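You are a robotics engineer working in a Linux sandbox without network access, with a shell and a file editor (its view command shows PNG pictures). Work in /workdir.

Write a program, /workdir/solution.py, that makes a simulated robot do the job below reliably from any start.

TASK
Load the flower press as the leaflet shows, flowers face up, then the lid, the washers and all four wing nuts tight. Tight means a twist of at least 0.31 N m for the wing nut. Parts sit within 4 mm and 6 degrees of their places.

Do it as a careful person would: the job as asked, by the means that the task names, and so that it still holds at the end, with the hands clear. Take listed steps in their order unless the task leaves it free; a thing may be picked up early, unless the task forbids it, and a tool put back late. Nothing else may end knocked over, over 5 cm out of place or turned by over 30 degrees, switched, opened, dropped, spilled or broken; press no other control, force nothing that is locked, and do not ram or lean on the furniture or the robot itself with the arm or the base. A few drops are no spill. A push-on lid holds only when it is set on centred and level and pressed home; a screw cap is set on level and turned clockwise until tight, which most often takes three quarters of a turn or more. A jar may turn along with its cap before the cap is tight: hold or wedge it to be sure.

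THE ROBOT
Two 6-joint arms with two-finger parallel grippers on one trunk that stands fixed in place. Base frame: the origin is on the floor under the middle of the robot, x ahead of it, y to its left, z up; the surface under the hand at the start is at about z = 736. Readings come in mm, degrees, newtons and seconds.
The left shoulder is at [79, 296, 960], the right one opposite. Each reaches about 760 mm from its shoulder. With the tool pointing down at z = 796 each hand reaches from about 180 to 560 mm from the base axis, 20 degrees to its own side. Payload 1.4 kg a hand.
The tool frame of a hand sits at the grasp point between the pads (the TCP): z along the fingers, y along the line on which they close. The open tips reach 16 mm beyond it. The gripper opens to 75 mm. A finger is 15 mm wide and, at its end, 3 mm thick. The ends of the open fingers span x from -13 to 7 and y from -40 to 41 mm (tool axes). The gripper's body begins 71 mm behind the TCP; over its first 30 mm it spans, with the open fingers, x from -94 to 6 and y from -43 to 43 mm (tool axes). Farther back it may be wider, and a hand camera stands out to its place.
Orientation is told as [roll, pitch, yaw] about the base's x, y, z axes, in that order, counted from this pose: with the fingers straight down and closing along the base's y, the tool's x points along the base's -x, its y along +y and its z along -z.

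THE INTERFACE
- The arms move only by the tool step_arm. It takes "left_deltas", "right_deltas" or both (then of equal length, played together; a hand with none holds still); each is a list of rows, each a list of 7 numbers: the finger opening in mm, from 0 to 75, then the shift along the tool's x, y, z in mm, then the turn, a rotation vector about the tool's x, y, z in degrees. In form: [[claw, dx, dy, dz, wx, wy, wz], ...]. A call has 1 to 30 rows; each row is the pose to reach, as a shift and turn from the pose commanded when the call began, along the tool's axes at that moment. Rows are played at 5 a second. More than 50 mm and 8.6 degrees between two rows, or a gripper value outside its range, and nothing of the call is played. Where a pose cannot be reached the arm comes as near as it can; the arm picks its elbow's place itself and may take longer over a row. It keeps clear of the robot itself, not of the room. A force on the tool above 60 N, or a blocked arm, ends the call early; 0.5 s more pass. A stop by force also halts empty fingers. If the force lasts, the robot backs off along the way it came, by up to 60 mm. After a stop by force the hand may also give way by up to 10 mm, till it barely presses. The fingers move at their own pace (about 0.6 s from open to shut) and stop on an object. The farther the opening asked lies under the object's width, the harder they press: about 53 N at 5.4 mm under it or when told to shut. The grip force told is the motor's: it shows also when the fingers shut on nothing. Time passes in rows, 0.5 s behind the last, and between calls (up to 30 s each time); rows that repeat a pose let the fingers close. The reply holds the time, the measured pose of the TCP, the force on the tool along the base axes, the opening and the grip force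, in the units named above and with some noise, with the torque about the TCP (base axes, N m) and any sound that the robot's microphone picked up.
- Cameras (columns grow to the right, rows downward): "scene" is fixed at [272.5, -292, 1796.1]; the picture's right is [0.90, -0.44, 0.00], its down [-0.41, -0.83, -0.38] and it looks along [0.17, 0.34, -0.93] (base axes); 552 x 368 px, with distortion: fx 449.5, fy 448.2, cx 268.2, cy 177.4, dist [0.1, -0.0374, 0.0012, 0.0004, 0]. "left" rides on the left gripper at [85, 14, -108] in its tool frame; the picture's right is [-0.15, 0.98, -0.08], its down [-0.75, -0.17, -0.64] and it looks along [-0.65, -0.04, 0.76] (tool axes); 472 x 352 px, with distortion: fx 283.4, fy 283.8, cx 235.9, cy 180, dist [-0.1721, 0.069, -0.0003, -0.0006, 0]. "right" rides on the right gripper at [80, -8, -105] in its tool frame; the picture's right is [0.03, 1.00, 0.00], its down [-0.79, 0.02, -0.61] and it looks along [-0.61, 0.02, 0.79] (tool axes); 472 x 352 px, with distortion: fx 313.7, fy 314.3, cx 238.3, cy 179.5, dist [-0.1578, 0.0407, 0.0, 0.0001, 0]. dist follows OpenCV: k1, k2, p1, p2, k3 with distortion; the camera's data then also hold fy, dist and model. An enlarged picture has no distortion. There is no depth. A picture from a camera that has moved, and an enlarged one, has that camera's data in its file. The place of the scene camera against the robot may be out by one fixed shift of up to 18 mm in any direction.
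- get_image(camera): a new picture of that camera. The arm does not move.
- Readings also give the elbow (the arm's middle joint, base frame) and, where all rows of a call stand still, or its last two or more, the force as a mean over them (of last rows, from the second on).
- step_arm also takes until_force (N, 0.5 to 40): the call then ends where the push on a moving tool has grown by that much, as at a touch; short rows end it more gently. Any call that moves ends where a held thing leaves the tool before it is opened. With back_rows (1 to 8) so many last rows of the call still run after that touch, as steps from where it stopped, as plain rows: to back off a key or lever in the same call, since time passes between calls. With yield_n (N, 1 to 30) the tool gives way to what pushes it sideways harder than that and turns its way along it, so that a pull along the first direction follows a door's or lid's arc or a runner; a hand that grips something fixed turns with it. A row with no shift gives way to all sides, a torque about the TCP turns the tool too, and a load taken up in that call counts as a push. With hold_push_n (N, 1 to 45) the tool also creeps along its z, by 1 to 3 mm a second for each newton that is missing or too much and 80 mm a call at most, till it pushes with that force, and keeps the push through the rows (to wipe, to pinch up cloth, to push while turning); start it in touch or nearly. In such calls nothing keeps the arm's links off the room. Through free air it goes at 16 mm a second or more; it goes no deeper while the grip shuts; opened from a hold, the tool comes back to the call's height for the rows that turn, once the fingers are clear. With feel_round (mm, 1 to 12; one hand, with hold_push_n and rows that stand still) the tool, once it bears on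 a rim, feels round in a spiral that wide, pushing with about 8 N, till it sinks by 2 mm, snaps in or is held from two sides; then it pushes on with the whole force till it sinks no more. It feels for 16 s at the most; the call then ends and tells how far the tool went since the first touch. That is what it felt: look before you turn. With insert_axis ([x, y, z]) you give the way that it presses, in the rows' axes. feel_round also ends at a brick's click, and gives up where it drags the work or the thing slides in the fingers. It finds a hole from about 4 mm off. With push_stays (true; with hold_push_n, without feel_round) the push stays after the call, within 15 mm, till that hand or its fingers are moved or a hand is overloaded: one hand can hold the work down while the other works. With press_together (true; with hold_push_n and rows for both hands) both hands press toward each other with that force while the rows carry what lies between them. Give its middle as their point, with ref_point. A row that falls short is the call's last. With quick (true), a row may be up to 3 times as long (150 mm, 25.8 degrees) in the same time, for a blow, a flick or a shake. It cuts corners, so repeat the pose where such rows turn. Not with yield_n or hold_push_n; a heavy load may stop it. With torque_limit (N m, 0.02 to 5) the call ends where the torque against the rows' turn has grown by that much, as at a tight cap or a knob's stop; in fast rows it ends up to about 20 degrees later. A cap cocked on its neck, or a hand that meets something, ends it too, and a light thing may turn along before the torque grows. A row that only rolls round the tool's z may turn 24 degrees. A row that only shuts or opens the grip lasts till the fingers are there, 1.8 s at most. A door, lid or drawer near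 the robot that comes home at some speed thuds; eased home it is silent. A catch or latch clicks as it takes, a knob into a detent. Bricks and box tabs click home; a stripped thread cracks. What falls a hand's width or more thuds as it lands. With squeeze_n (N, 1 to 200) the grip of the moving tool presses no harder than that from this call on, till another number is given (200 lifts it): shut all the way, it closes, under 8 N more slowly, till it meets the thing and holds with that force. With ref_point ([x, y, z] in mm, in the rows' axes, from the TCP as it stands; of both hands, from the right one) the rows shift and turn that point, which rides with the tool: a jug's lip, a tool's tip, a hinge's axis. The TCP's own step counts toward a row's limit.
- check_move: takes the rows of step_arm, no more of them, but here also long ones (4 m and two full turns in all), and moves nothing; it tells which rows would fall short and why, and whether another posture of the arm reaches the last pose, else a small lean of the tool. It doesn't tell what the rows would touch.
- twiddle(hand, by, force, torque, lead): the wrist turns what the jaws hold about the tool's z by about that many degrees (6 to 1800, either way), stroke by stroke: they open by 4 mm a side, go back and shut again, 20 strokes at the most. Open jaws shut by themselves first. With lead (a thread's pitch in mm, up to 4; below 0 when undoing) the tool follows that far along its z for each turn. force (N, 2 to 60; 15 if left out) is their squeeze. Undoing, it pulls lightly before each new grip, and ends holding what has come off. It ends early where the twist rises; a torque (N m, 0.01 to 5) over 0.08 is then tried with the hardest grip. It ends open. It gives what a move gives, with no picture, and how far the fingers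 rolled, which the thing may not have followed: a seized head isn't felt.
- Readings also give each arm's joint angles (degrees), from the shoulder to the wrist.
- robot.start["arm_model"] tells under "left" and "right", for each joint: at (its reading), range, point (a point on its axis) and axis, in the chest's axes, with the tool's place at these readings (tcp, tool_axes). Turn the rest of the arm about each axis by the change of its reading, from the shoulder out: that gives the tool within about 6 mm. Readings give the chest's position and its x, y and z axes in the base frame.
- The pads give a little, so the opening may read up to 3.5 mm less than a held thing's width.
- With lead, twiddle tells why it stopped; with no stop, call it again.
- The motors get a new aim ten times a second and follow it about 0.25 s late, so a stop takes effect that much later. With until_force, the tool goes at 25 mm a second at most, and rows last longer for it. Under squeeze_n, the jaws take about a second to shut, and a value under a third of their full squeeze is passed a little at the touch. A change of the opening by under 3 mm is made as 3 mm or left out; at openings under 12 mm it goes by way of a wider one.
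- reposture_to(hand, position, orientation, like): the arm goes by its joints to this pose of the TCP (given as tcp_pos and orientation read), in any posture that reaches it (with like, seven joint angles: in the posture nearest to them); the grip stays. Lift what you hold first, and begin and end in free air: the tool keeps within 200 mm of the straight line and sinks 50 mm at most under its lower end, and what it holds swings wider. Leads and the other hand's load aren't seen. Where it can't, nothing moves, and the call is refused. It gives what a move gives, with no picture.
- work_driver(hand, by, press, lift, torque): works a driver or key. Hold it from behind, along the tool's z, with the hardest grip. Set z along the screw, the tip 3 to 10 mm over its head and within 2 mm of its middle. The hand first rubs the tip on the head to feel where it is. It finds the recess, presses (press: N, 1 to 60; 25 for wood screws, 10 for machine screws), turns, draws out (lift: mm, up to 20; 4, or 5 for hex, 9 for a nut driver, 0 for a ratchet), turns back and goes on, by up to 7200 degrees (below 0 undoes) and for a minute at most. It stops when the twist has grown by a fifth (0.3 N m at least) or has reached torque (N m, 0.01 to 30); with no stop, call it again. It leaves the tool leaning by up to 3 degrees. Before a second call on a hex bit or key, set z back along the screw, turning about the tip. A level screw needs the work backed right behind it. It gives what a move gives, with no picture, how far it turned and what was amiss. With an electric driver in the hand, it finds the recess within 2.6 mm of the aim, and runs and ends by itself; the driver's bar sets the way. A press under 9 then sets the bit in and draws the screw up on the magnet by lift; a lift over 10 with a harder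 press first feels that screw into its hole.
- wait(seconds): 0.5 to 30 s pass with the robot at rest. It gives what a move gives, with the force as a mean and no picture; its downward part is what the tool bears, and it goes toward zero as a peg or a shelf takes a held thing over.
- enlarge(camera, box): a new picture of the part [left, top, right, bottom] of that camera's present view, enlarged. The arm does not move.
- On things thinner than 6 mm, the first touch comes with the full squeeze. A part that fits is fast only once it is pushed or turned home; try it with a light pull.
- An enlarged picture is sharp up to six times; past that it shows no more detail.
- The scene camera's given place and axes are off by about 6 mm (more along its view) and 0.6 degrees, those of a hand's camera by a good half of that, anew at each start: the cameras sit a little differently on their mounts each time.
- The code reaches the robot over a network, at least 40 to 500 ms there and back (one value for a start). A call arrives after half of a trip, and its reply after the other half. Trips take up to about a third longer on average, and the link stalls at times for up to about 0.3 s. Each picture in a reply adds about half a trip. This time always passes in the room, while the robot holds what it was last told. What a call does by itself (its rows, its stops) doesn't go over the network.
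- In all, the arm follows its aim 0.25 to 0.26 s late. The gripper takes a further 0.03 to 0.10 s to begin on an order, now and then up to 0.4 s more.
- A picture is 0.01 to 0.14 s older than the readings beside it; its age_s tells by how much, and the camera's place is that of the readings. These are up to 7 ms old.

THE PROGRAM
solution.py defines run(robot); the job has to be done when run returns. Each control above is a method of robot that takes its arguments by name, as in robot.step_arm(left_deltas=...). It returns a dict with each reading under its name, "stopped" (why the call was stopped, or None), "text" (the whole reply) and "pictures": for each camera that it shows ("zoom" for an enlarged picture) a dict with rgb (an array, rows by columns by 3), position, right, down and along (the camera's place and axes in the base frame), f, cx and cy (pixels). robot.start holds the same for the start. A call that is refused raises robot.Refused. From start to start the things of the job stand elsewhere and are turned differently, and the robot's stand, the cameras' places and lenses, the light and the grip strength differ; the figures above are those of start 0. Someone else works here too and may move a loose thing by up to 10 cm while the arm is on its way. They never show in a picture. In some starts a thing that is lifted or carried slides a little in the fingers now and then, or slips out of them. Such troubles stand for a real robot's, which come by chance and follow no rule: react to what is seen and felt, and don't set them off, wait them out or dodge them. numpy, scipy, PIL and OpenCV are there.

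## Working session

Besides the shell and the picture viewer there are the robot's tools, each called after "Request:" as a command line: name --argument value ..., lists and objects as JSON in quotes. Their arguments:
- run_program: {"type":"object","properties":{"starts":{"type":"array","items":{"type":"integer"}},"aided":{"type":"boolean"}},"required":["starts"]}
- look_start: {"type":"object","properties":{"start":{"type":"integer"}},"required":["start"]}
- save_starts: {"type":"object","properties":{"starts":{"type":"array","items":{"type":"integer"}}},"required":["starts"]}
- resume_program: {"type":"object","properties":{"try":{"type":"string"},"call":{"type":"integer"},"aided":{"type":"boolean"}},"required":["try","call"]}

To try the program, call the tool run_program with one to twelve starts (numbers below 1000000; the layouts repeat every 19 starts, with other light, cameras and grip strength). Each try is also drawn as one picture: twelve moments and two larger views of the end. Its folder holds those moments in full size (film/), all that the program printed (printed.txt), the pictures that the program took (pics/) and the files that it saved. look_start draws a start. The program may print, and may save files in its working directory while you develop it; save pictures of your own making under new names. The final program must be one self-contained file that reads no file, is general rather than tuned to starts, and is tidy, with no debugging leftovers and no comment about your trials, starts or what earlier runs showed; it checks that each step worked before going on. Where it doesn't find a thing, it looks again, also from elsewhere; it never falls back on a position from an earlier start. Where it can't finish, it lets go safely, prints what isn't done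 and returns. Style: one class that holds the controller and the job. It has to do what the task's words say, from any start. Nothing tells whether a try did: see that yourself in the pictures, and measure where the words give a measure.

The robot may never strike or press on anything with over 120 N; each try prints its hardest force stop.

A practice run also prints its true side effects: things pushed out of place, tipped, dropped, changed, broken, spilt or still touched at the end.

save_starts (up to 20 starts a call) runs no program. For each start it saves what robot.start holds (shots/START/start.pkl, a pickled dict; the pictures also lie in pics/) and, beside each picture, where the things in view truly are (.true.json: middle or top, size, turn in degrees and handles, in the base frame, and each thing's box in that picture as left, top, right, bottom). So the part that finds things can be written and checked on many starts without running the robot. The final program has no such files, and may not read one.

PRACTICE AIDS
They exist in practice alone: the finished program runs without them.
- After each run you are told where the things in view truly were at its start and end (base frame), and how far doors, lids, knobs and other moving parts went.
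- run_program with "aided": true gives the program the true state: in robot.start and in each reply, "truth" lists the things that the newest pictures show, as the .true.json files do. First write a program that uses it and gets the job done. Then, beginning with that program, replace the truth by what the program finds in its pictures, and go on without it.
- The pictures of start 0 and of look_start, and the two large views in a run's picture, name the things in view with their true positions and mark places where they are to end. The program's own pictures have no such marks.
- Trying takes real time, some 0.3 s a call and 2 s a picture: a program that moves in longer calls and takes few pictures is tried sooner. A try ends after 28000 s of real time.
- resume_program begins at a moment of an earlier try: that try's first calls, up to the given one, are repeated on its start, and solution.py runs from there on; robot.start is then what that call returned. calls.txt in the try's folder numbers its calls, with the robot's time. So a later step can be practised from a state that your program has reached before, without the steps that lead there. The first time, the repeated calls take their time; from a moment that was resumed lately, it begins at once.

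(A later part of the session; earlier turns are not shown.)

```bash
cd /workdir
cat src/00_head.py src/10_arm.py src/20_motion.py
```

```text
"""Loads a flower press as its leaflet shows and tightens the four wing nuts.

Lengths are in mm and angles in degrees. A pose is a 4 x 4 matrix.
"""
from contextlib import suppress
from functools import cache
from itertools import permutations, product
from types import SimpleNamespace as Record

import cv2
import numpy as np
from scipy import ndimage, sparse
from scipy.spatial import ConvexHull
from scipy.spatial.transform import Rotation

UP = np.array([0.0, 0.0, 1.0])
DOWN = np.diag([-1.0, 1.0, -1.0])
JOINTS = [0, 1, 3, 4, 5, 6]


def rot(vector):
    """Rotation matrix of a rotation vector."""
    return cv2.Rodrigues(np.radians(np.asarray(vector, float)))[0]


def rotvec(matrix):
    """Rotation vector of a rotation matrix."""
    return np.degrees(Rotation.from_matrix(matrix[:3, :3]).as_rotvec())


def spin(angle):
    """Rotation about the vertical."""
    return rot([0, 0, angle])


def pose(rotation=None, place=(0, 0, 0)):
    result = np.eye(4)
    if rotation is not None:
        result[:3, :3] = rotation[:3, :3]
    result[:3, 3] = place
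    return result


def inverse(frame):
    return pose(frame[:3, :3].T, -frame[:3, :3].T @ frame[:3, 3])


def apply(frame, points):
    return np.asarray(points, float) @ frame[:3, :3].T + frame[:3, 3]


def shifted(frame, shift):
    return pose(frame, frame[:3, 3] + shift)


def nudged(frame, change):
    """The pose after a shift and a turn about its own origin, both in the outer axes."""
    return pose(rot(change[3:6]) @ frame[:3, :3], frame[:3, 3] + change[:3])


def gap(goal, frame):
    """The change that nudges a pose to the goal."""
    return np.r_[goal[:3, 3] - frame[:3, 3], rotvec(goal[:3, :3] @ frame[:3, :3].T)]


def bearing(vector):
    return float(np.degrees(np.arctan2(vector[1], vector[0])))


def lean(frame):
    """Angle between a pose's z and the vertical."""
    return float(np.degrees(np.arccos(np.clip(frame[2, 2], -1, 1))))


def wrap(angle, period=360):
    return (angle + period / 2) % period - period / 2


def norm(vectors):
    return np.linalg.norm(vectors, axis=-1)


def unit(vectors):
    return vectors / (norm(vectors)[..., None] + 1e-12)


def blur(image, sigma):
    return cv2.GaussianBlur(image, (0, 0), sigma)


def disc(radius):
    return cv2.getStructuringElement(cv2.MORPH_ELLIPSE, (2 * int(radius) + 1,) * 2)


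def solid(points):
    """A convex part: its corners and the planes that bound it."""
    points = np.array(list(points), float)
    return Record(points=points, planes=np.unique(ConvexHull(points).equations.round(5), axis=0))


def block(length, width, low, high, x=0.0, y=0.0):
    return solid(product((x - length / 2, x + length / 2), (y - width / 2, y + width / 2), (low, high)))


def post(x, y, *profile):
    """An upright round part from pairs of radius and height."""
    angles = np.radians(np.arange(0, 360, 15))
    return solid((x + r * np.cos(a), y + r * np.sin(a), z) for r, z in profile for a in angles)


class FlowerPress:
    """The controller and the job."""

    def __init__(self, robot):
        self.robot = robot
        self.now = robot.start
        self.lenses = robot.start["pictures"]
        self.left = self.make_arm("left", 1)
        self.right = self.make_arm("right", -1)
        self.arms = (self.left, self.right)
        self.table = 742.0
        self.table_tone = {}
        self.scale = 0.975
        self.things = []
        self.fitted = []
        self.faces = []
        self.press = self.card_tray = self.parts_tray = self.tray_home = None
        self.scene_pose = self.camera_pose(self.lenses["scene"])
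    # ------------------------------------------------------------------ arm model

    PLAY = np.array([0.09, 0.03, 0.02, 0.02, 0.05, 0.04])
    STIFFNESS = np.array([1.4, 1.4, 1.4, 0.17, 0.17, 0.15])
    BULGES = [(-44, 0, -250), (7, 64, -66), (7, -64, -66), (-94, 55, -80), (-94, -55, -80), (0, 0, 0), (75, 0, -108)]
    TRUNK_FRONT, FOLDED = 167.0, 157.0

    def make_arm(self, name, side):
        """Closed-form geometry from the arm's model, and the state that is kept of it."""
        model = self.now["arm_model"][name]
        chest = np.array(self.now["chest position"]).round()
        points = np.array(model["point"])[JOINTS] + chest
        axes = np.array(model["axis"])[JOINTS]
        tool = pose(rot(rotvec(np.array(model["tool_axes"]).T)), model["tcp"] + chest)
        wrist = points[5] + axes[5] * ((points[4] - points[5]) @ axes[5])
        shoulder = np.r_[points[0, :2], points[1, 2]]
        arm = Record(
            name=name, side=side, shoulder=shoulder, range=np.array(model["range"])[JOINTS],
            links=norm(np.diff([shoulder, *points[1:4], wrist], axis=0)),
            crank=tool[:3, :3].T @ (tool[:3, 3] - wrist), zero=np.zeros(6),
            sign=np.sign([axes[0, 2], 1, 1, 1, axes[4] @ np.cross(tool[:3, 2], axes[3]),
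                          -axes[5] @ tool[:3, 2]]),
            offset=np.zeros(6), foot=np.eye(4), play=np.zeros(6), kick=np.full((6, 2), 2.0),
            claw=float(self.now[name + "_opening"]), load=np.zeros(6), held=None, parked=False)
        arm.zero = np.array(model["at"])[JOINTS] - self.joints_for(arm, tool)[0]
        arm.q = self.read_joints(arm)
        arm.aim = self.chain(arm, arm.q)[0]
        arm.told_mount = inverse(arm.aim) @ self.camera_pose(self.lenses[name])
        arm.mount = arm.told_mount
        return arm

    @staticmethod
    def chain(arm, q):
        """Tool pose, joint axes and a point on each axis."""
        angle = (q - arm.zero) * arm.sign
        facing = spin(angle[0])
        points = [arm.shoulder, arm.shoulder + facing[:, 0] * arm.links[0]]
        for k in (1, 2, 3):
            link = facing @ rot([0, angle[1:k + 1].sum() - 180, 0])
            points.append(points[-1] - link[:, 2] * arm.links[k])
        hand = link @ rot([angle[4], 0, 0]) @ spin(angle[5]) @ DOWN
        axes = np.array([UP, facing[:, 1], facing[:, 1], facing[:, 1], link[:, 0], -hand[:, 2]])
        return (pose(hand, points[-1] + hand @ arm.crank), axes * arm.sign[:, None],
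                np.array(points + points[-1:]))

    @staticmethod
    def joints_for(arm, tool):
        """Joint angles for a tool pose, and how far they are from the arm's limits."""
        wrist = tool[:3, 3] - tool[:3, :3] @ arm.crank - arm.shoulder
        hand = spin(-bearing(wrist)) @ tool[:3, :3] @ DOWN
        pitch = np.arctan2(hand[0, 2], hand[2, 2])
        stub, upper, fore, last = arm.links
        out = norm(wrist[:2]) - stub + last * np.sin(pitch)
        high = wrist[2] + last * np.cos(pitch)
        stretch = (out ** 2 + high ** 2 - upper ** 2 - fore ** 2) / (2 * upper * fore)
        elbow = np.arccos(np.clip(stretch, -1, 1))
        lean = np.arctan2(out, high) - np.arctan2(fore * np.sin(elbow), upper + fore * np.cos(elbow))
        angles = np.degrees([lean, elbow, pitch + np.pi - lean - elbow,
                             -np.arcsin(np.clip(hand[1, 2], -1, 1)), np.arctan2(hand[1, 0], hand[1, 1])])
        q = np.r_[bearing(wrist), angles] * arm.sign + arm.zero
        return q, min(*(q - arm.range[:, 0]), *(arm.range[:, 1] - q), (1 - stretch) * 100)

    @staticmethod
    def jacobian(axes, points, place):
        """Shift of a place and turn, per degree about each axis."""
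        return np.vstack([np.radians(np.cross(axes, place - points)).T, axes.T])

    def joint_loads(self, arm, q):
        """Torque of the arm's own weight about each joint, in N m."""
        tool, axes, points = self.chain(arm, q)
        places = np.vstack([(points[:4] + points[1:5]) / 2, points[5], apply(tool, [-35, 0, -95])])
        weights = np.array([0, 1.4, 1.0, 0.45, 0.4, 0.6])[:, None] * 9.81e-3
        beyond = np.triu(np.ones((6, 6)))
        lever = beyond @ (weights * places) - (beyond @ weights) * points
        return lever[:, 0] * axes[:, 1] - lever[:, 1] * axes[:, 0]

    def sag(self, arm, q):
        """How far each link hangs beyond its motor."""
        load = self.joint_loads(arm, q)
        return load * [0, 0.012, 0, 0.5, 0.4, 0] + np.tanh(20 * load) * [0, 0, 0, 0.11, 0.08, 0]

    def friction(self, arm, q):
        """Half-width and middle of the band of aims within which each joint stays put."""
        load = self.joint_loads(arm, q)
        width = [0.4, 0.5, 0.65, 0.6, 0.6, 0.63] + np.abs(load) * [0, 0.085, 0, 0.3, 0.8, 0]
        middle = -load * [0, 0.012, 0.015, 0, 0, 0] + self.effort(arm, q, arm.load)
        return width, middle

    def effort(self, arm, q, load):
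        """The lead of the joints' aims with which the tool exerts a force and a torque."""
        tool, axes, points = self.chain(arm, q)
        return (np.cross(axes, tool[:3, 3] - points) @ load[:3] / 1000 + axes @ load[3:]) / self.STIFFNESS

    def read_pose(self, arm):
        turn = Rotation.from_euler("xyz", self.now[arm.name + "_orientation"], degrees=True)
        return pose(turn.as_matrix() @ DOWN, self.now[arm.name + "_tcp_pos"])

    def read_joints(self, arm):
        """Motor angles from the joint readings and the read tool pose together."""
        q = np.array(self.now[arm.name + "_joint angles"])[JOINTS]
        tool, axes, points = self.chain(arm, q)
        trust = np.repeat([10.0, 15.0], 3)
        slope = self.jacobian(axes, points, tool[:3, 3]) * trust[:, None]
        error = gap(self.read_pose(arm), tool) * trust
        return q + np.linalg.solve(slope.T @ slope + 625 * np.eye(6), slope.T @ error)

    def link_angles(self, arm):
        return arm.q + arm.play + self.sag(arm, arm.q)

    def hand(self, arm):
        """Where the tool truly is, by the calibrated model."""
        return arm.foot @ self.chain(arm, self.link_angles(arm) + arm.offset)[0]

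    def solve(self, arm, tool):
        """Motor angles that truly bring the tool to a pose, and their room to the limits."""
        q, room = self.joints_for(arm, inverse(arm.foot) @ tool)
        q = q - arm.offset - self.sag(arm, q)
        bulges = apply(self.chain(arm, q)[0], self.BULGES)
        before_trunk = np.where(bulges[:, 2] < 1000, bulges[:, 0] - self.TRUNK_FRONT, np.inf).min() / 3
        return q, min(room + 2, before_trunk, self.FOLDED - q[2], *(q - arm.range[:, 0]), *(arm.range[:, 1] - q))

    def opening(self, arm):
        return self.now[arm.name + "_opening"]

    @staticmethod
    def aimed(place, yaw=0.0, pitch=0.0, roll=0.0, point=(0, 0, 0)):
        """Tool pose with its given point at a place; pitch leans the fingers away from the camera."""
        turn = spin(yaw) @ rot([0, -pitch, 0]) @ rot([roll, 0, 0]) @ DOWN
        return pose(turn, np.asarray(place, float) - turn @ point)
    # ------------------------------------------------------------------ motion

    def call(self, control, **arguments):
        """Uses one of the robot's controls and takes in its readings."""
        reply = getattr(self.robot, control)(**arguments)
        if "left_tcp_pos" in reply:
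            self.now = reply
            for arm in self.arms:
                self.follow(arm, self.read_joints(arm))
        return reply

    def follow(self, arm, q):
        """Tracks on which side of its gear play each link lies."""
        arm.play = np.clip(arm.play - (q - arm.q), -self.PLAY, self.PLAY)
        arm.q = q

    @staticmethod
    def row(arm, claw, tool):
        return [claw, *gap(inverse(arm.aim) @ tool, np.eye(4)).tolist()]

    def send(self, arm, aims, claws=None, **options):
        """Plays joint aims as rows of step_arm; tells whether all were played."""
        claws = np.clip(np.atleast_1d(arm.claw if claws is None else claws), 0, 75)
        rows = [(arm.claw, arm.aim)]
        for claw, q in zip(np.pad(claws, (0, len(aims)), "edge"), aims):
            last = rows[-1][1]
            step = gap(self.chain(arm, np.clip(q, *(arm.range + [0.3, -0.3]).T))[0], last)
            count = int(max(norm(step[:3]) / 140, norm(step[3:]) / 24)) + 1
            rows += [(float(claw), nudged(last, step * k / count)) for k in range(1, count + 1)]
            if norm(step[:3]) > 49 or norm(step[3:]) > 8.4:
                options["quick"] = True
        for first in range(1, len(rows), 30):
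            batch = rows[first:first + 30]
            deltas = [self.row(arm, claw, tool) for claw, tool in batch]
            arm.claw, arm.aim = batch[-1]
            if not self.play(**{arm.name + "_deltas": deltas}, **options):
                return False
        return True

    def play(self, **arguments):
        """Calls step_arm and tells whether it went through; if not, the arms are aimed at where they are."""
        reply = self.call("step_arm", **arguments)
        astray = [arm for arm in self.arms
                  if reply["stopped"] or (" short" in reply["text"] and arm.name + "_deltas" in arguments)]
        for arm in astray:
            arm.aim = self.read_pose(arm)
        for arm in astray:
            self.anchor(arm)
        return not astray

    def track(self, arm, path, claw=None, dwell=2, **options):
        """Follows a path of motor angles, with each aim leading by that joint's friction."""
        path = np.vstack([arm.q, path])
        pace = np.diff(path, axis=0)
        way = np.clip(pace / 0.08, -1, 1)
        way = np.vstack([way[:1] * 0.9, np.clip(way[:-1] + way[1:], -1, 1), way[-1:]])
        bands = [self.friction(arm, q) for q in path]
        aims = [q + middle + width * sense for q, (width, middle), sense in zip(path, bands, way)]
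        aims += aims[-1:] * dwell + [path[-1] + bands[-1][1]]
        play = arm.play
        if not self.send(arm, aims, claw, **options):
            return False
        gone = np.cumsum(np.abs(pace) + 1e-6, axis=0)
        driven = path[1:] + (arm.q - path[-1]) * gone / gone[-1]
        arm.q, arm.play = path[0], play
        for q in driven:
            self.follow(arm, q)
        return True

    def line(self, arm, start, goal, step):
        """Link angles along a straight move, by at most so many mm a row."""
        change = gap(goal, start)
        count = int(max(norm(change[:3]) / step, norm(change[3:]) / min(step / 2.5, 20)) + 0.999)
        return [self.solve(arm, nudged(start, change * k / count))[0] for k in range(1, count + 1)]

    @staticmethod
    def arc(start, goal, pace=1.0):
        """Motor angles along a move that is straight in the joints and eases in and out."""
        count = int(np.ceil(max(*np.abs(goal - start) / [5, 5, 6, 8, 8, 13] / pace, 1)))
        share = np.arange(1, count + 1) / count
        return list(start + np.outer(share - 0.07 * np.sin(2 * np.pi * share), goal - start))

    def drive(self, arm, path, claw=None, **options):
        """Takes the links along a path, with the motors ahead by their gears' play."""
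        lead, motors = -arm.play, []
        for before, q in zip([arm.q + arm.play] + path, path):
            lead = np.clip(lead + 4 * (q - before), -self.PLAY, self.PLAY)
            motors.append(q + lead)
        return self.track(arm, motors or [arm.q], claw, **options)

    def move(self, arm, *goals, claw=None, step=20.0, **options):
        """Straight moves through the goals."""
        legs = zip([self.hand(arm), *goals], goals)
        return self.drive(arm, [q for leg in legs for q in self.line(arm, *leg, step)], claw, **options)

    def swing(self, arm, goal, claw=None):
        return self.drive(arm, self.arc(arm.q, self.solve(arm, goal)[0]), claw)

    def raised(self, arm, tool):
        """The pose lifted clear of all things and kept within reach; what is held is carried low."""
        points = apply(tool, self.hand_points(self.opening(arm), arm.held))
        floor = np.full(len(points), self.table + (35 if arm.held else 100))
        for other in self.others(arm.held):
            top = apply(other.frame, self.corners(other))[:, 2].max()
            floor = np.maximum(floor, top + 14 - np.maximum(self.outside(other, points) - 40, 0))
        tool = shifted(tool, UP * max(0.0, (floor - points[:, 2]).max()))
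        while self.solve(arm, tool)[0][2] < 12:
            tool = shifted(tool, 5 * unit((arm.shoulder - tool[:3, 3]) * [1, 1, 0]))
        return tool

    def travel(self, arm, goal, claw=None):
        """Brings a hand to a pose once the other has made room."""
        if not self.other(arm).parked:
            self.park(self.other(arm))
        return self.cross(arm, goal, claw)

    def cross(self, arm, goal, claw=None):
        """Goes up, across everything on the table and down to a pose."""
        arm.parked = False
        start, end = self.raised(arm, self.hand(arm)), self.raised(arm, goal)
        path = self.line(arm, self.hand(arm), start, 15)
        claws = None if claw is None else [arm.claw] * len(path) + [claw]
        for q in self.arc(self.solve(arm, start)[0], self.solve(arm, end)[0], 0.6 if arm.held else 1.0):
            tool = arm.foot @ self.chain(arm, q + self.sag(arm, q) + arm.offset)[0]
            path.append(self.solve(arm, self.raised(arm, tool))[0])
        return self.drive(arm, path + self.line(arm, end, goal, 15), claws)

    def park(self, arm):
        place = [230, arm.side * 330, self.table] if arm.held else [250, arm.side * 430, 960]
        goal = self.aimed(place)
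        if arm.held:
            goal = self.raised(arm, pose(spin(-bearing(-self.hand(arm)[:, 0])) @ self.hand(arm)[:3, :3], place))
        arm.parked = self.cross(arm, goal)

    def other(self, arm):
        return self.right if arm is self.left else self.left

    def anchor(self, arm):
        """Commands the pose in which the hand is, so that its aim is known exactly."""
        here = self.read_pose(arm)
        with suppress(self.robot.Refused):
            self.call("reposture_to", hand=arm.name, like=self.now[arm.name + "_joint angles"],
                      position=self.now[arm.name + "_tcp_pos"], orientation=self.now[arm.name + "_orientation"])
            arm.aim = here

    def settle(self, arm, goal, point=(0, 0, 0), within=(0.4, 0.4, 0.6), angle=(1.0, 1.0, 0.6), tries=10):
        """Inches a point of the tool to its goal by short kicks that just overcome stiction."""
        offset = pose(None, point)
        scale = np.r_[np.broadcast_to(within, 3), np.broadcast_to(angle, 3)]
        for attempt in range(tries + 1):
            error = gap(goal @ offset, self.hand(arm) @ offset) / scale
            if np.abs(error).max() < 1 or attempt == tries:
                return np.abs(error).max() < 1
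            tool, axes, points = self.chain(arm, arm.q)
            slope = self.jacobian(axes, points, apply(tool, point)) / scale[:, None]
            wanted = self.fewest_joints(slope, error)
            sense = np.sign(wanted)
            wanted = wanted + np.abs(sense) * arm.play + sense * self.PLAY
            if np.abs(wanted).max() > 1.2:
                self.track(arm, [arm.q + wanted])
                continue
            width, middle = self.friction(arm, arm.q)
            which = (np.arange(6), (sense > 0).astype(int))
            before, rest = arm.q, arm.q + middle + wanted / 2
            kick = sense * (width * arm.kick[which] + 1.5 * np.abs(wanted))
            self.send(arm, [before + middle, before + middle + kick, rest])
            went = (arm.q - before) * sense
            short = np.abs(wanted) - went
            change = np.where(went < 0.05, np.maximum(short, 0.15), short) * np.abs(sense)
            arm.kick[which] = np.clip(arm.kick[which] + 0.9 * change / width, 1.0, 3.6)

    @staticmethod
    def fewest_joints(slope, error):
        """A joint step that removes most of an error while it stirs few and light joints."""
        cost = 0.03 + (0.07 * norm(slope.T)) ** 2
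        best = (np.inf, None)
        for used in list(product((0, 1), repeat=6))[1:]:
            part = slope * used
            step = np.linalg.solve(part.T @ part + 0.2 * np.eye(6), part.T @ error)
            best = min(best, (norm(part @ step - error) ** 2 + cost @ used, step), key=lambda pair: pair[0])
        return best[1]

    def grip(self, arm, claw, rows=4, **options):
        """Moves the fingers alone."""
        width, middle = self.friction(arm, arm.q)
        rest = np.clip(self.joints_for(arm, arm.aim)[0], *(arm.q + middle + np.outer((-0.5, 0.5), width)))
        self.send(arm, [rest] * rows, claw, **options)
        return self.opening(arm)
```

```bash
cd /workdir && cat src/30_camera.py src/35_shapes.py src/50_fit.py
```

```text
    # ------------------------------------------------------------------ pictures

    @staticmethod
    def camera_pose(picture):
        axes = np.array([picture["right"], picture["down"], picture["along"]]).T
        return pose(rot(rotvec(axes)), picture["position"])

    def look(self, arm=None, points=None):
        """An undistorted picture from a hand or the scene camera, enlarged to frame the points."""
        name = arm.name if arm else "scene"
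        lens = self.lenses[name]
        tool = self.hand(arm) if arm else None
        frame = tool @ arm.mount if arm else self.scene_pose
        size = np.array(lens["rgb"].shape[1::-1])
        low, high = np.zeros(2), size
        if points is not None:
            seen = apply(inverse(frame), points)
            flat = np.clip(seen[:, :2] / np.maximum(seen[:, 2:], 10), -1.1, 1.1)
            square = (flat ** 2).sum(1, keepdims=True)
            pixels = flat * (1 + lens["dist"][0] * square + lens["dist"][1] * square ** 2) * lens["f"]
            pixels = np.clip(pixels + [lens["cx"], lens["cy"]], 0, size)
            span = size * np.clip((np.ptp(pixels, axis=0) / size).max(), 1 / 6, 1)
            low = np.clip((pixels.min(0) + pixels.max(0) - span) / 2, 0, size - span)
            high = low + span
        box = [int(round(edge)) for edge in (*low, *high)]
        picture = self.call("enlarge", camera=name, box=box)["pictures"]["zoom"]
        return Record(rgb=np.asarray(picture["rgb"]), f=picture["f"], frame=frame, tool=tool, name=name,
                      centre=np.array([picture["cx"], picture["cy"]]),
                      angles=self.link_angles(arm) if arm else None, opening=self.opening(arm) if arm else None)

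    @staticmethod
    def around(place, radius):
        """Points that span a ball."""
        return np.asarray(place, float) + radius * np.vstack([np.eye(3), -np.eye(3)])

    @staticmethod
    def project(view, points):
        seen = (np.asarray(points, float) - view.frame[:3, 3]) @ view.frame[:3, :3]
        return seen[..., :2] / np.maximum(seen[..., 2:], 1.0) * view.f + view.centre

    @staticmethod
    def rays(view, pixels):
        flat = (np.asarray(pixels, float) - view.centre) / view.f
        return flat @ view.frame[:3, :2].T + view.frame[:3, 2]

    def lift(self, view, pixels, height):
        """The points at a height that these pixels show."""
        rays = self.rays(view, pixels)
        return view.frame[:3, 3] + rays * (height - view.frame[2, 3]) / rays[..., 2:]

    @staticmethod
    def rectify(view, plane, shape, pitch, image=None):
        """The picture as it lies on a plane: rows along the plane's x, columns along its y."""
        seen = inverse(view.frame) @ plane
        lens = np.array([[view.f, 0, view.centre[0]], [0, view.f, view.centre[1]], [0, 0, 1]])
        warp = lens @ np.c_[seen[:3, 1] * pitch, seen[:3, 0] * pitch, seen[:3, 3]]
        flat = cv2.warpPerspective(view.rgb if image is None else image, warp, tuple(shape[::-1]),
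                                   flags=cv2.INTER_LINEAR | cv2.WARP_INVERSE_MAP)
        rows, columns = np.ogrid[:shape[0], :shape[1]]
        flat[warp[2, 0] * columns + warp[2, 1] * rows + warp[2, 2] <= 0] = 0
        return flat

    def tone(self, view):
        """Redness and blueness against the bare table, and the logarithm of the brightness."""
        if not hasattr(view, "tone"):
            red, green, blue = np.log(view.rgb.astype(np.float32) + 10).transpose(2, 0, 1)
            view.tone = np.dstack([red - green, blue - green, (red + green + blue) / 3])
        return view.tone - self.table_tone.get(view.name, 0)

    def peer(self, arm, place, distance, yaw=None, slant=0):
        """Puts a hand's camera so far from a place, as steeply above it as the arm allows."""
        spot = apply(arm.mount, distance * unit(np.array([0, -0.25, 1])))
        hinge = unit(np.cross(place - arm.shoulder, UP))
        choices = []
        for tilt, turn in product((*range(slant, 75, 6), -slant), range(-180, 180, 15)):
            tool = pose(rot(hinge * tilt), place) @ self.aimed([0, 0, 0], turn, -24, point=spot)
            q, room = self.solve(arm, tool)
            points = apply(tool, self.hand_points(75))
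            if room > 4 and points[:, 2].min() > self.table + 100 and np.abs(points[:, 1]).max() < 600:
                wrong_way = 0 if yaw is None else abs(wrap(turn - yaw, 180))
                cost = abs(tilt) + wrong_way + 25 * (tilt < 0) + 50 * ((tool @ arm.mount)[0, 3] < self.TRUNK_FRONT)
                choices.append((cost + 0.04 * np.abs(q - arm.q).sum() - 0.3 * min(room, 20), tool))
        return bool(choices) and self.travel(arm, min(choices, key=lambda choice: choice[0])[1], claw=75)
    # ------------------------------------------------------------------ shapes

    # The kit at a scale of one; each origin is in the middle of the underside.
    STUDS = np.array([[1, 1], [-1, -1], [1, -1], [-1, 1]]) * [52.1, 29.05]
    BOARD, CARD, LID, WASHER, STUD_TOP, DOWEL_TOP = 19.25, 4.0, 8.75, 3.0, 74.0, 46.2
    THREAD = [(3, 50.5), (3, 72.3), (2, STUD_TOP)]
    WING = [(5.5, 2), (12, 4), (16, 10), (15.6, 17), (10.5, 18), (5.5, 8.3)]
    NUT_RESTS = [(0, 0), (96, 0), (96, -20), (96, 20), (118, 0)]
    ASKEW = list(product((11, 27), range(0, 180, 45)))
    TRAY_FLOOR, TRAY_TOP, WASHER_RAIL = 3.5, 13.5, -11.0

    def make_thing(self, kind, frame, face=None):
        if kind == "base":
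            parts = [solid([(0, 0, 0), *block(159.1, 95.4, 2, self.BOARD).points]),
                     block(159.1, 95.4, self.BOARD, self.BOARD + 0.02)]
            parts += [post(x, y, *profile) for x, y in self.STUDS
                      for profile in ([(2.66, self.BOARD), (2.66, 50.5)], self.THREAD)]
            parts += [post(x, 0, (3.75, self.BOARD), (3.75, 45.2), (3, self.DOWEL_TOP)) for x in (-65.3, 65.3)]
        elif kind == "stud":
            parts = [post(0, 0, *self.THREAD), post(0, 0, (2, self.STUD_TOP), (2, self.STUD_TOP + 0.02))]
        elif kind == "card":
            parts = [block(120, 50, 0, self.CARD), block(120, 50, self.CARD, self.CARD + 0.02)]
        elif kind == "lid":
            parts = [block(160, 96, 0, self.LID), block(160, 96, self.LID, self.LID + 0.02),
                     post(0, 0, (11, self.LID), (11, 26.5)), post(0, 0, (11, 26.5), (12.9, 28.5), (12.9, 32.6), (12.4, 33.4))]
            parts += [post(x, y, (3.55, self.LID + 0.02), (3.55, self.LID + 0.04)) for x, y in self.STUDS]
        elif kind == "washer":
            parts = [post(0, 0, (8.5, 0), (9.1, 0.5), (9.1, 2.2), (8.5, self.WASHER))]
            parts += [post(0, 0, (r, self.WASHER), (r, self.WASHER + 0.02)) for r in (4, 8.5)]
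        else:
            parts = [post(0, 0, (7.4, 0), (6.1, 9)), post(0, 0, (3.85, 9), (3.85, 9.02))]
            parts += [solid((side * r, y, z) for r, z in self.WING for y in (-1.5, 1.5)) for side in (-1, 1)]
        return Record(kind=kind, face=face, parts=parts, frame=frame, scale=self.scale, rests=[(0, 0)], tried=[],
                      askew=False, tight=False, stop=None)

    def make_tray(self, frame, length, width):
        parts = [block(length, width, 0, self.TRAY_FLOOR)]
        for side in (-1, 1):
            parts.append(block(5, width, 0, self.TRAY_TOP, x=side * (length / 2 - 2.5)))
            parts.append(block(length, 5, 0, self.TRAY_TOP, y=side * (width / 2 - 2.5)))
        if frame[1, 3] < 50:
            parts += [block(0.38 * length, 8, 0, self.TRAY_TOP, x=0.3 * length, y=y) for y in (-29, 29)]
            parts.append(block(8, 0.82 * width, 0, self.TRAY_TOP, x=self.WASHER_RAIL))
        return Record(kind="tray", face=None, parts=parts, frame=frame, scale=1.0, tried=[], askew=False)

    def hand_at(self, tool, claw):
        return Record(parts=self.hand_parts(round(claw)), frame=tool, scale=1.0)

    @staticmethod
    @cache
    def hand_parts(claw):
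        """The fingers and the gripper's body, in the tool's axes."""
        levels = [(13.8, -5, 3), (-10, -29, 5.5), (-66, -86, 27)]
        fingers = [solid((x, side * (claw / 2 + y), z) for z, back, thick in pair for x in (back, 7.3) for y in (0, thick))
                   for side in (-1, 1) for pair in zip(levels, levels[1:])]
        return fingers + [block(100, 100, -101, -64, x=-44)]

    @staticmethod
    @cache
    def hand_edges(claw):
        z = np.r_[16, 16, 16, 16, 16:-45:-3]
        back = np.r_[3, -1, -5, -9, np.interp(z[4:], [-45, -30, 16], [-70, -50, -12])]
        thick = np.interp(z, [-66, -10, 14], [27, 5.5, 3])
        side = [np.c_[x + 0 * z, claw / 2 + out * thick, z] for x in (7.3, back) for out in (0, 1)]
        body = [(x, y, z) for x, z in ((-100, -68), (6, -66), (72, -88), (105, -110)) for y in (0, 14, 28, 43)]
        side = np.vstack(side + body + [(6, claw / 2 + 27, -66), (-86, claw / 2 + 27, -66)])
        return np.vstack([side, side * [1, -1, 1]])

    def hand_points(self, claw, held=None):
        """Points on the outside of the hand and of what it holds, in the tool's axes."""
        points = self.hand_edges(round(claw))
        return np.vstack([points, apply(held.grip, self.corners(held))]) if held else points

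    @staticmethod
    def corners(thing):
        return np.vstack([part.points for part in thing.parts]) * thing.scale

    @staticmethod
    def hides(thing, eye, points, margin):
        """Which points the thing, grown by a margin, hides from the eye."""
        local = apply(inverse(thing.frame), np.vstack([eye, points])) / thing.scale
        hidden = np.zeros(len(points), bool)
        for part in thing.parts:
            outside = local @ part.planes[:, :3].T + part.planes[:, 3] - margin
            fall = outside[0] - outside[1:] + 1e-9
            enters = np.where(fall > 0, outside[0] / fall, 0).max(1)
            leaves = np.where(fall < 0, outside[0] / fall, 1).min(1)
            hidden |= np.maximum(enters, 0) < np.minimum(leaves, 1)
        return hidden

    def in_sight(self, view, points):
        """Which points lie in the picture and clear of the hand."""
        pixels = self.project(view, points)
        seen = ((pixels > 3) & (pixels < np.array(view.rgb.shape[1::-1]) - 4)).all(1)
        if view.tool is not None:
            seen &= ~self.hides(self.hand_at(view.tool, view.opening), view.frame[:3, 3], points, 1.0)
        return seen

    @staticmethod
    def outside(thing, places):
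        """How far places lie outside a thing's footprint; below zero within."""
        half = np.abs(np.vstack([part.points for part in thing.parts])[:, :2]).max(0) * thing.scale
        local = (np.asarray(places, float)[..., :2] - thing.frame[:2, 3]) @ spin(bearing(thing.frame[:, 0]))[:2, :2]
        beyond = np.abs(local) - half
        return norm(np.maximum(beyond, 0)) + np.minimum(beyond.max(-1), 0)

    def middle(self, thing):
        corners = self.corners(thing)
        return apply(thing.frame, (corners.min(0) + corners.max(0)) / 2)

    @staticmethod
    def distance(thing, points):
        """About how near the nearest of the points comes to a thing; below zero within."""
        local = apply(inverse(thing.frame), points) / thing.scale
        return min((local @ part.planes[:, :3].T + part.planes[:, 3]).max(1).min() for part in thing.parts)

    def others(self, thing):
        """All known things but this one; what is fitted to the press goes where the press goes."""
        for part in self.fitted:
            if part is not thing:
                part.frame = self.press.frame @ part.seat
        fitted = [part for part in self.fitted if part.kind != "lid"]
        return [other for other in self.things + fitted if other is not thing]
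    # ------------------------------------------------------------------ fitting shapes to pictures

    @staticmethod
    def sample(image, pixels):
        """The image's values at these pixels."""
        pixels = np.asarray(pixels, float)
        return np.stack([ndimage.map_coordinates(layer, [pixels[..., 1], pixels[..., 0]], order=1, mode="nearest")
                         for layer in np.atleast_3d(image).transpose(2, 0, 1)], -1)

    def outline(self, thing, view, alone=False):
        """Points on the visible outlines of a thing's parts, and their outward normals in the picture."""
        points, normals = [], []
        for part in thing.parts:
            corners = apply(thing.frame, part.points * thing.scale)
            pixels = self.project(view, corners)
            ring = cv2.convexHull(pixels.astype(np.float32), returnPoints=False).ravel()
            ring = np.r_[ring, ring[0]]
            sides = np.diff(pixels[ring], axis=0)
            along = np.r_[0, np.cumsum(norm(sides))]
            count = int(np.clip(along[-1] / 5, 14, 500))
            marks = (np.arange(count) + 0.5) * along[-1] / count
            points.append(np.stack([np.interp(marks, along, axis) for axis in corners[ring].T], 1))
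            normals.append(unit(sides[np.searchsorted(along, marks) - 1]) @ [[0, -1], [1, 0]])
        points, normals = np.vstack(points), np.vstack(normals)
        seen = self.in_sight(view, points) & ~self.hides(thing, view.frame[:3, 3], points, -0.05)
        for other in [] if alone else self.others(thing):
            if other.kind != "tray" and norm((other.frame - thing.frame)[:3, 3]) < 220:
                seen &= ~self.hides(other, view.frame[:3, 3], points, -0.7)
        return points[seen], normals[seen]

    def edges_near(self, thing, view, reach):
        """For each outline point: how it moves with the thing, and the offsets and strengths of nearby edges."""
        points, normals = self.outline(thing, view)
        pixels = self.project(view, points)
        zoom = view.f / ((points - view.frame[:3, 3]) @ view.frame[:3, 2])
        step = max(0.6, reach * np.median(zoom) / 16) if len(zoom) else 1.0
        steps = np.arange(-19, 20) * step
        image = blur(view.rgb.astype(np.float32) + 10, max(0.8, 0.7 * step))
        lines = pixels[:, None] + normals[:, None] * steps[:, None]
        sideways = normals[:, None, ::-1] * [1, -1]
        colours = sum(self.sample(image, lines + sideways * aside) for aside in (-2, 0, 2)) / 3
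        rise = (colours[:, 4:] - colours[:, :-4]) / ndimage.maximum_filter1d(colours, 11, axis=1)[:, 2:-2]
        change = norm(rise @ [[1.2, 0, 0.13], [-1.2, -1.2, 0.13], [0, 1.2, 0.13]])
        before, here, after = change[:, :-2], change[:, 1:-1], change[:, 2:]
        rest = np.clip((after - before) / (2 * np.abs(2 * here - before - after) + 1e-9), -0.5, 0.5)
        strength = here * ((here > before) & (here >= after))
        flat = (pixels - view.centre) / view.f
        across = np.c_[normals, -(normals * flat).sum(1)] @ view.frame[:3, :3].T
        lever = points - thing.frame[:3, 3]
        slope = np.c_[across, np.radians(np.cross(lever, across)), (lever * across).sum(1), normals]
        return slope, (steps[3:-3] + rest * step) / zoom[:, None], strength, 1 / zoom

    def fit(self, thing, views, spread, reach=5.0, axes=np.eye(3), slack=0.5):
        """Moves a thing until its outline lies on edges of the pictures; returns the share that does.

        The spread tells how far it may be off: shift and turn in the given axes and, if given, scale.
        The slack tells how far the pictures may disagree with each other.
        """
        spread = np.r_[spread, [0] * (7 - len(spread)), [slack * (len(views) > 1)] * 2 * len(views)] + 1e-5
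        prior = np.diag(spread ** -2)
        prior[:6, :6] = np.kron(np.eye(2), axes[:3, :3]) @ prior[:6, :6] @ np.kron(np.eye(2), axes[:3, :3].T)
        frame, scale, change, support = thing.frame, thing.scale, np.zeros(len(spread)), 0.0
        for reach in (reach, reach / 2.5, min(reach / 5, 1.0)):
            slopes, offsets, strength, pixel = zip(*(self.edges_near(thing, view, reach) for view in views))
            own = sparse.block_diag([part[:, 7:] for part in slopes]).toarray()
            slope = np.c_[np.vstack(slopes)[:, :7], own]
            offsets, strength, pixel = np.vstack(offsets), np.vstack(strength), np.concatenate(pixel)[:, None]
            if len(slope) < 12:
                return 0.0
            offsets = offsets + (slope[:, :7] @ change[:7])[:, None]
            clear = strength ** 2 / (strength ** 2 + 0.025 ** 2)
            merit = clear * (strength / (strength.max(1, keepdims=True) + 1e-9)) ** 0.7
            for width in reach * np.geomspace(0.5, 0.15, 10):
                width = np.maximum(width, np.maximum(0.8 * pixel, 0.2))
                miss = offsets - (slope @ change)[:, None]
                near = np.exp(-0.5 * (miss / width) ** 2)
                share = merit * near
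                share /= share.sum(1, keepdims=True) + 0.15
                trust = min(1.0, 60 / len(slope)) / np.minimum(width[:, 0], 1.0) ** 2
                normal = slope.T * (share.sum(1) * trust) @ slope + prior
                change += np.linalg.solve(normal, slope.T @ ((share * miss).sum(1) * trust) - prior @ change)
            thing.frame, thing.scale = nudged(frame, change), scale * (1 + change[6])
            support = (clear * near ** 0.25).max(1).mean()
            self.last = (slope, miss, share, near, clear)  # DEV
        return support

    def best_fit(self, thing, starts, *how, enough=0.72):
        """Fits a thing from one pose after another until it fits well enough; the first is favoured."""
        found = []
        for thing.frame in starts:
            support = self.fit(thing, *how)
            found.append((support - 0.05 * bool(found), support, thing.frame))
            if found[-1][0] > enough:
                break
        _, support, thing.frame = max(found, key=lambda entry: entry[0])
        self.tries = len(found)  # DEV
        return support

    @staticmethod
    def nearby(thing):
        """A thing's pose, and poses a little to each side of it."""
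        return [shifted(thing.frame, (x, y, 0)) for x, y in ((0, 0), (2.5, 0), (-2.5, 0), (0, 2.5), (0, -2.5))]

    def overhead(self, views, middle, half, pitch, screen=None):
        """One picture of the level plane through a place, from the views without the hand and a screening thing."""
        corner = np.asarray(middle, float) - np.r_[np.broadcast_to(half, 2), 0]
        shape = (2 * np.broadcast_to(half, 2) / pitch).astype(int)
        tone, weight = np.zeros((*shape, 3), np.float32), np.zeros(shape, np.float32)
        for view in views:
            free = np.ones(view.rgb.shape[:2], np.uint8)
            for thing in filter(None, (self.hand_at(view.tool, view.opening), screen)):
                for part in thing.parts:
                    pixels = self.project(view, apply(thing.frame, part.points * thing.scale))
                    cv2.fillConvexPoly(free, cv2.convexHull(pixels.astype(np.int32)), 0)
            free = cv2.erode(free, disc(view.f / 100), borderValue=1) * np.pad(free[1:-1, 1:-1], 1)
            inside = np.minimum(cv2.distanceTransform(free, cv2.DIST_L2, 3), 60) / 60
            smooth = blur(self.tone(view), max(0.3, 0.4 * pitch * view.f / norm(view.frame[:3, 3] - middle)))
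            share = self.rectify(view, pose(None, corner), shape, pitch, inside) ** 3
            tone += self.rectify(view, pose(None, corner), shape, pitch, smooth) * share[..., None]
            weight += share
        eye = views[0].frame[:3, 3] if len(views) == 1 else middle + 5000 * UP
        return Record(rgb=tone, tone=tone / (weight[..., None] + 1e-20), known=weight > 1e-5, name=None, tool=None,
                      frame=pose(np.array([[0, 1, 0], [1, 0, 0], [0, 0, -1]]), eye),
                      f=(eye[2] - corner[2]) / pitch, centre=(eye - corner)[1::-1] / pitch)

    def press_bulk(self):
        """The room that the press takes up, once it is known."""
        if not self.press:
            return None
        height = self.press.parts[1].points[:, 2].max()
        return Record(parts=[block(163, 99, 0, height)], frame=self.press.frame, scale=self.scale)

    def scan(self, thing, views, stances, half, count=4):
        """Likely poses of a thing within a distance of its last, best first.

        Its outline is slid over the edges in the views, in each of the given poses.
        """
        extent = norm(self.corners(thing)).max()
        pitch = np.clip(max(extent / 40, np.max(half) / 500), 0.5, 2.0)
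        level = apply(stances[0], thing.parts[1].points.mean(0))[2]
        low = thing is not self.press and max(frame[2, 3] for frame in stances) < self.table + 17
        top = self.overhead(views, np.r_[thing.frame[:2, 3], level], np.add(half, 1.5 * extent), pitch,
                            low and self.press_bulk())
        image = blur(top.tone * np.float32([1, 1, 0.3]), 0.8)
        rise = cv2.Sobel(image, cv2.CV_32F, 1, 0) + 1j * cv2.Sobel(image, cv2.CV_32F, 0, 1)
        power = (np.abs(rise) ** 2).sum(2)
        field = (rise ** 2).sum(2) / (cv2.dilate(power, disc(2)) + 0.1 ** 2)
        field *= ndimage.binary_erosion(top.known, iterations=3)
        size = int(1.5 * extent / pitch)
        last, found = thing.frame, []
        for thing.frame in stances:
            points, normals = self.outline(thing, top, alone=True)
            anchor = self.project(top, np.r_[thing.frame[:2, 3], level])
            cells = np.clip((self.project(top, points) - anchor).round().astype(int) + size, 0, 2 * size)
            kernel = np.zeros((2 * size + 1,) * 2, np.complex64)
            np.add.at(kernel, tuple(cells.T[::-1]), (normals @ [1, 1j]) ** 2 / len(points))
            score = cv2.filter2D(field.real, -1, kernel.real) + cv2.filter2D(field.imag, -1, kernel.imag)
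            for row, column in np.argwhere((score == cv2.dilate(score, np.ones((9, 9)))) & (score > 0.12)):
                place = self.lift(top, [column, row], level)
                if (np.abs(place[:2] - last[:2, 3]) < half).all():
                    found.append((score[row, column], pose(thing.frame, np.r_[place[:2], thing.frame[2, 3]])))
        best = []
        for score, thing.frame in sorted(found, key=lambda pair: -pair[0]):
            if len(best) < count and not self.clashes(thing):
                if all(self.apart(thing, thing.frame, other) > 0.2 * extent for _, other in best):
                    best.append((score, thing.frame))
        thing.frame = last
        return best

    def apart(self, thing, first, second):
        """How far a thing's ends are from each other in two poses, a half turn not counted."""
        reach = np.abs(self.corners(thing)).max(0) * [thing.kind != "washer", 0, 1]
        ends = np.array([reach, [0, 0, 0], reach * [-1, 1, 1]])
        return min(norm(apply(first, ends) - apply(second, order)).max() for order in (ends, ends[::-1]))
```

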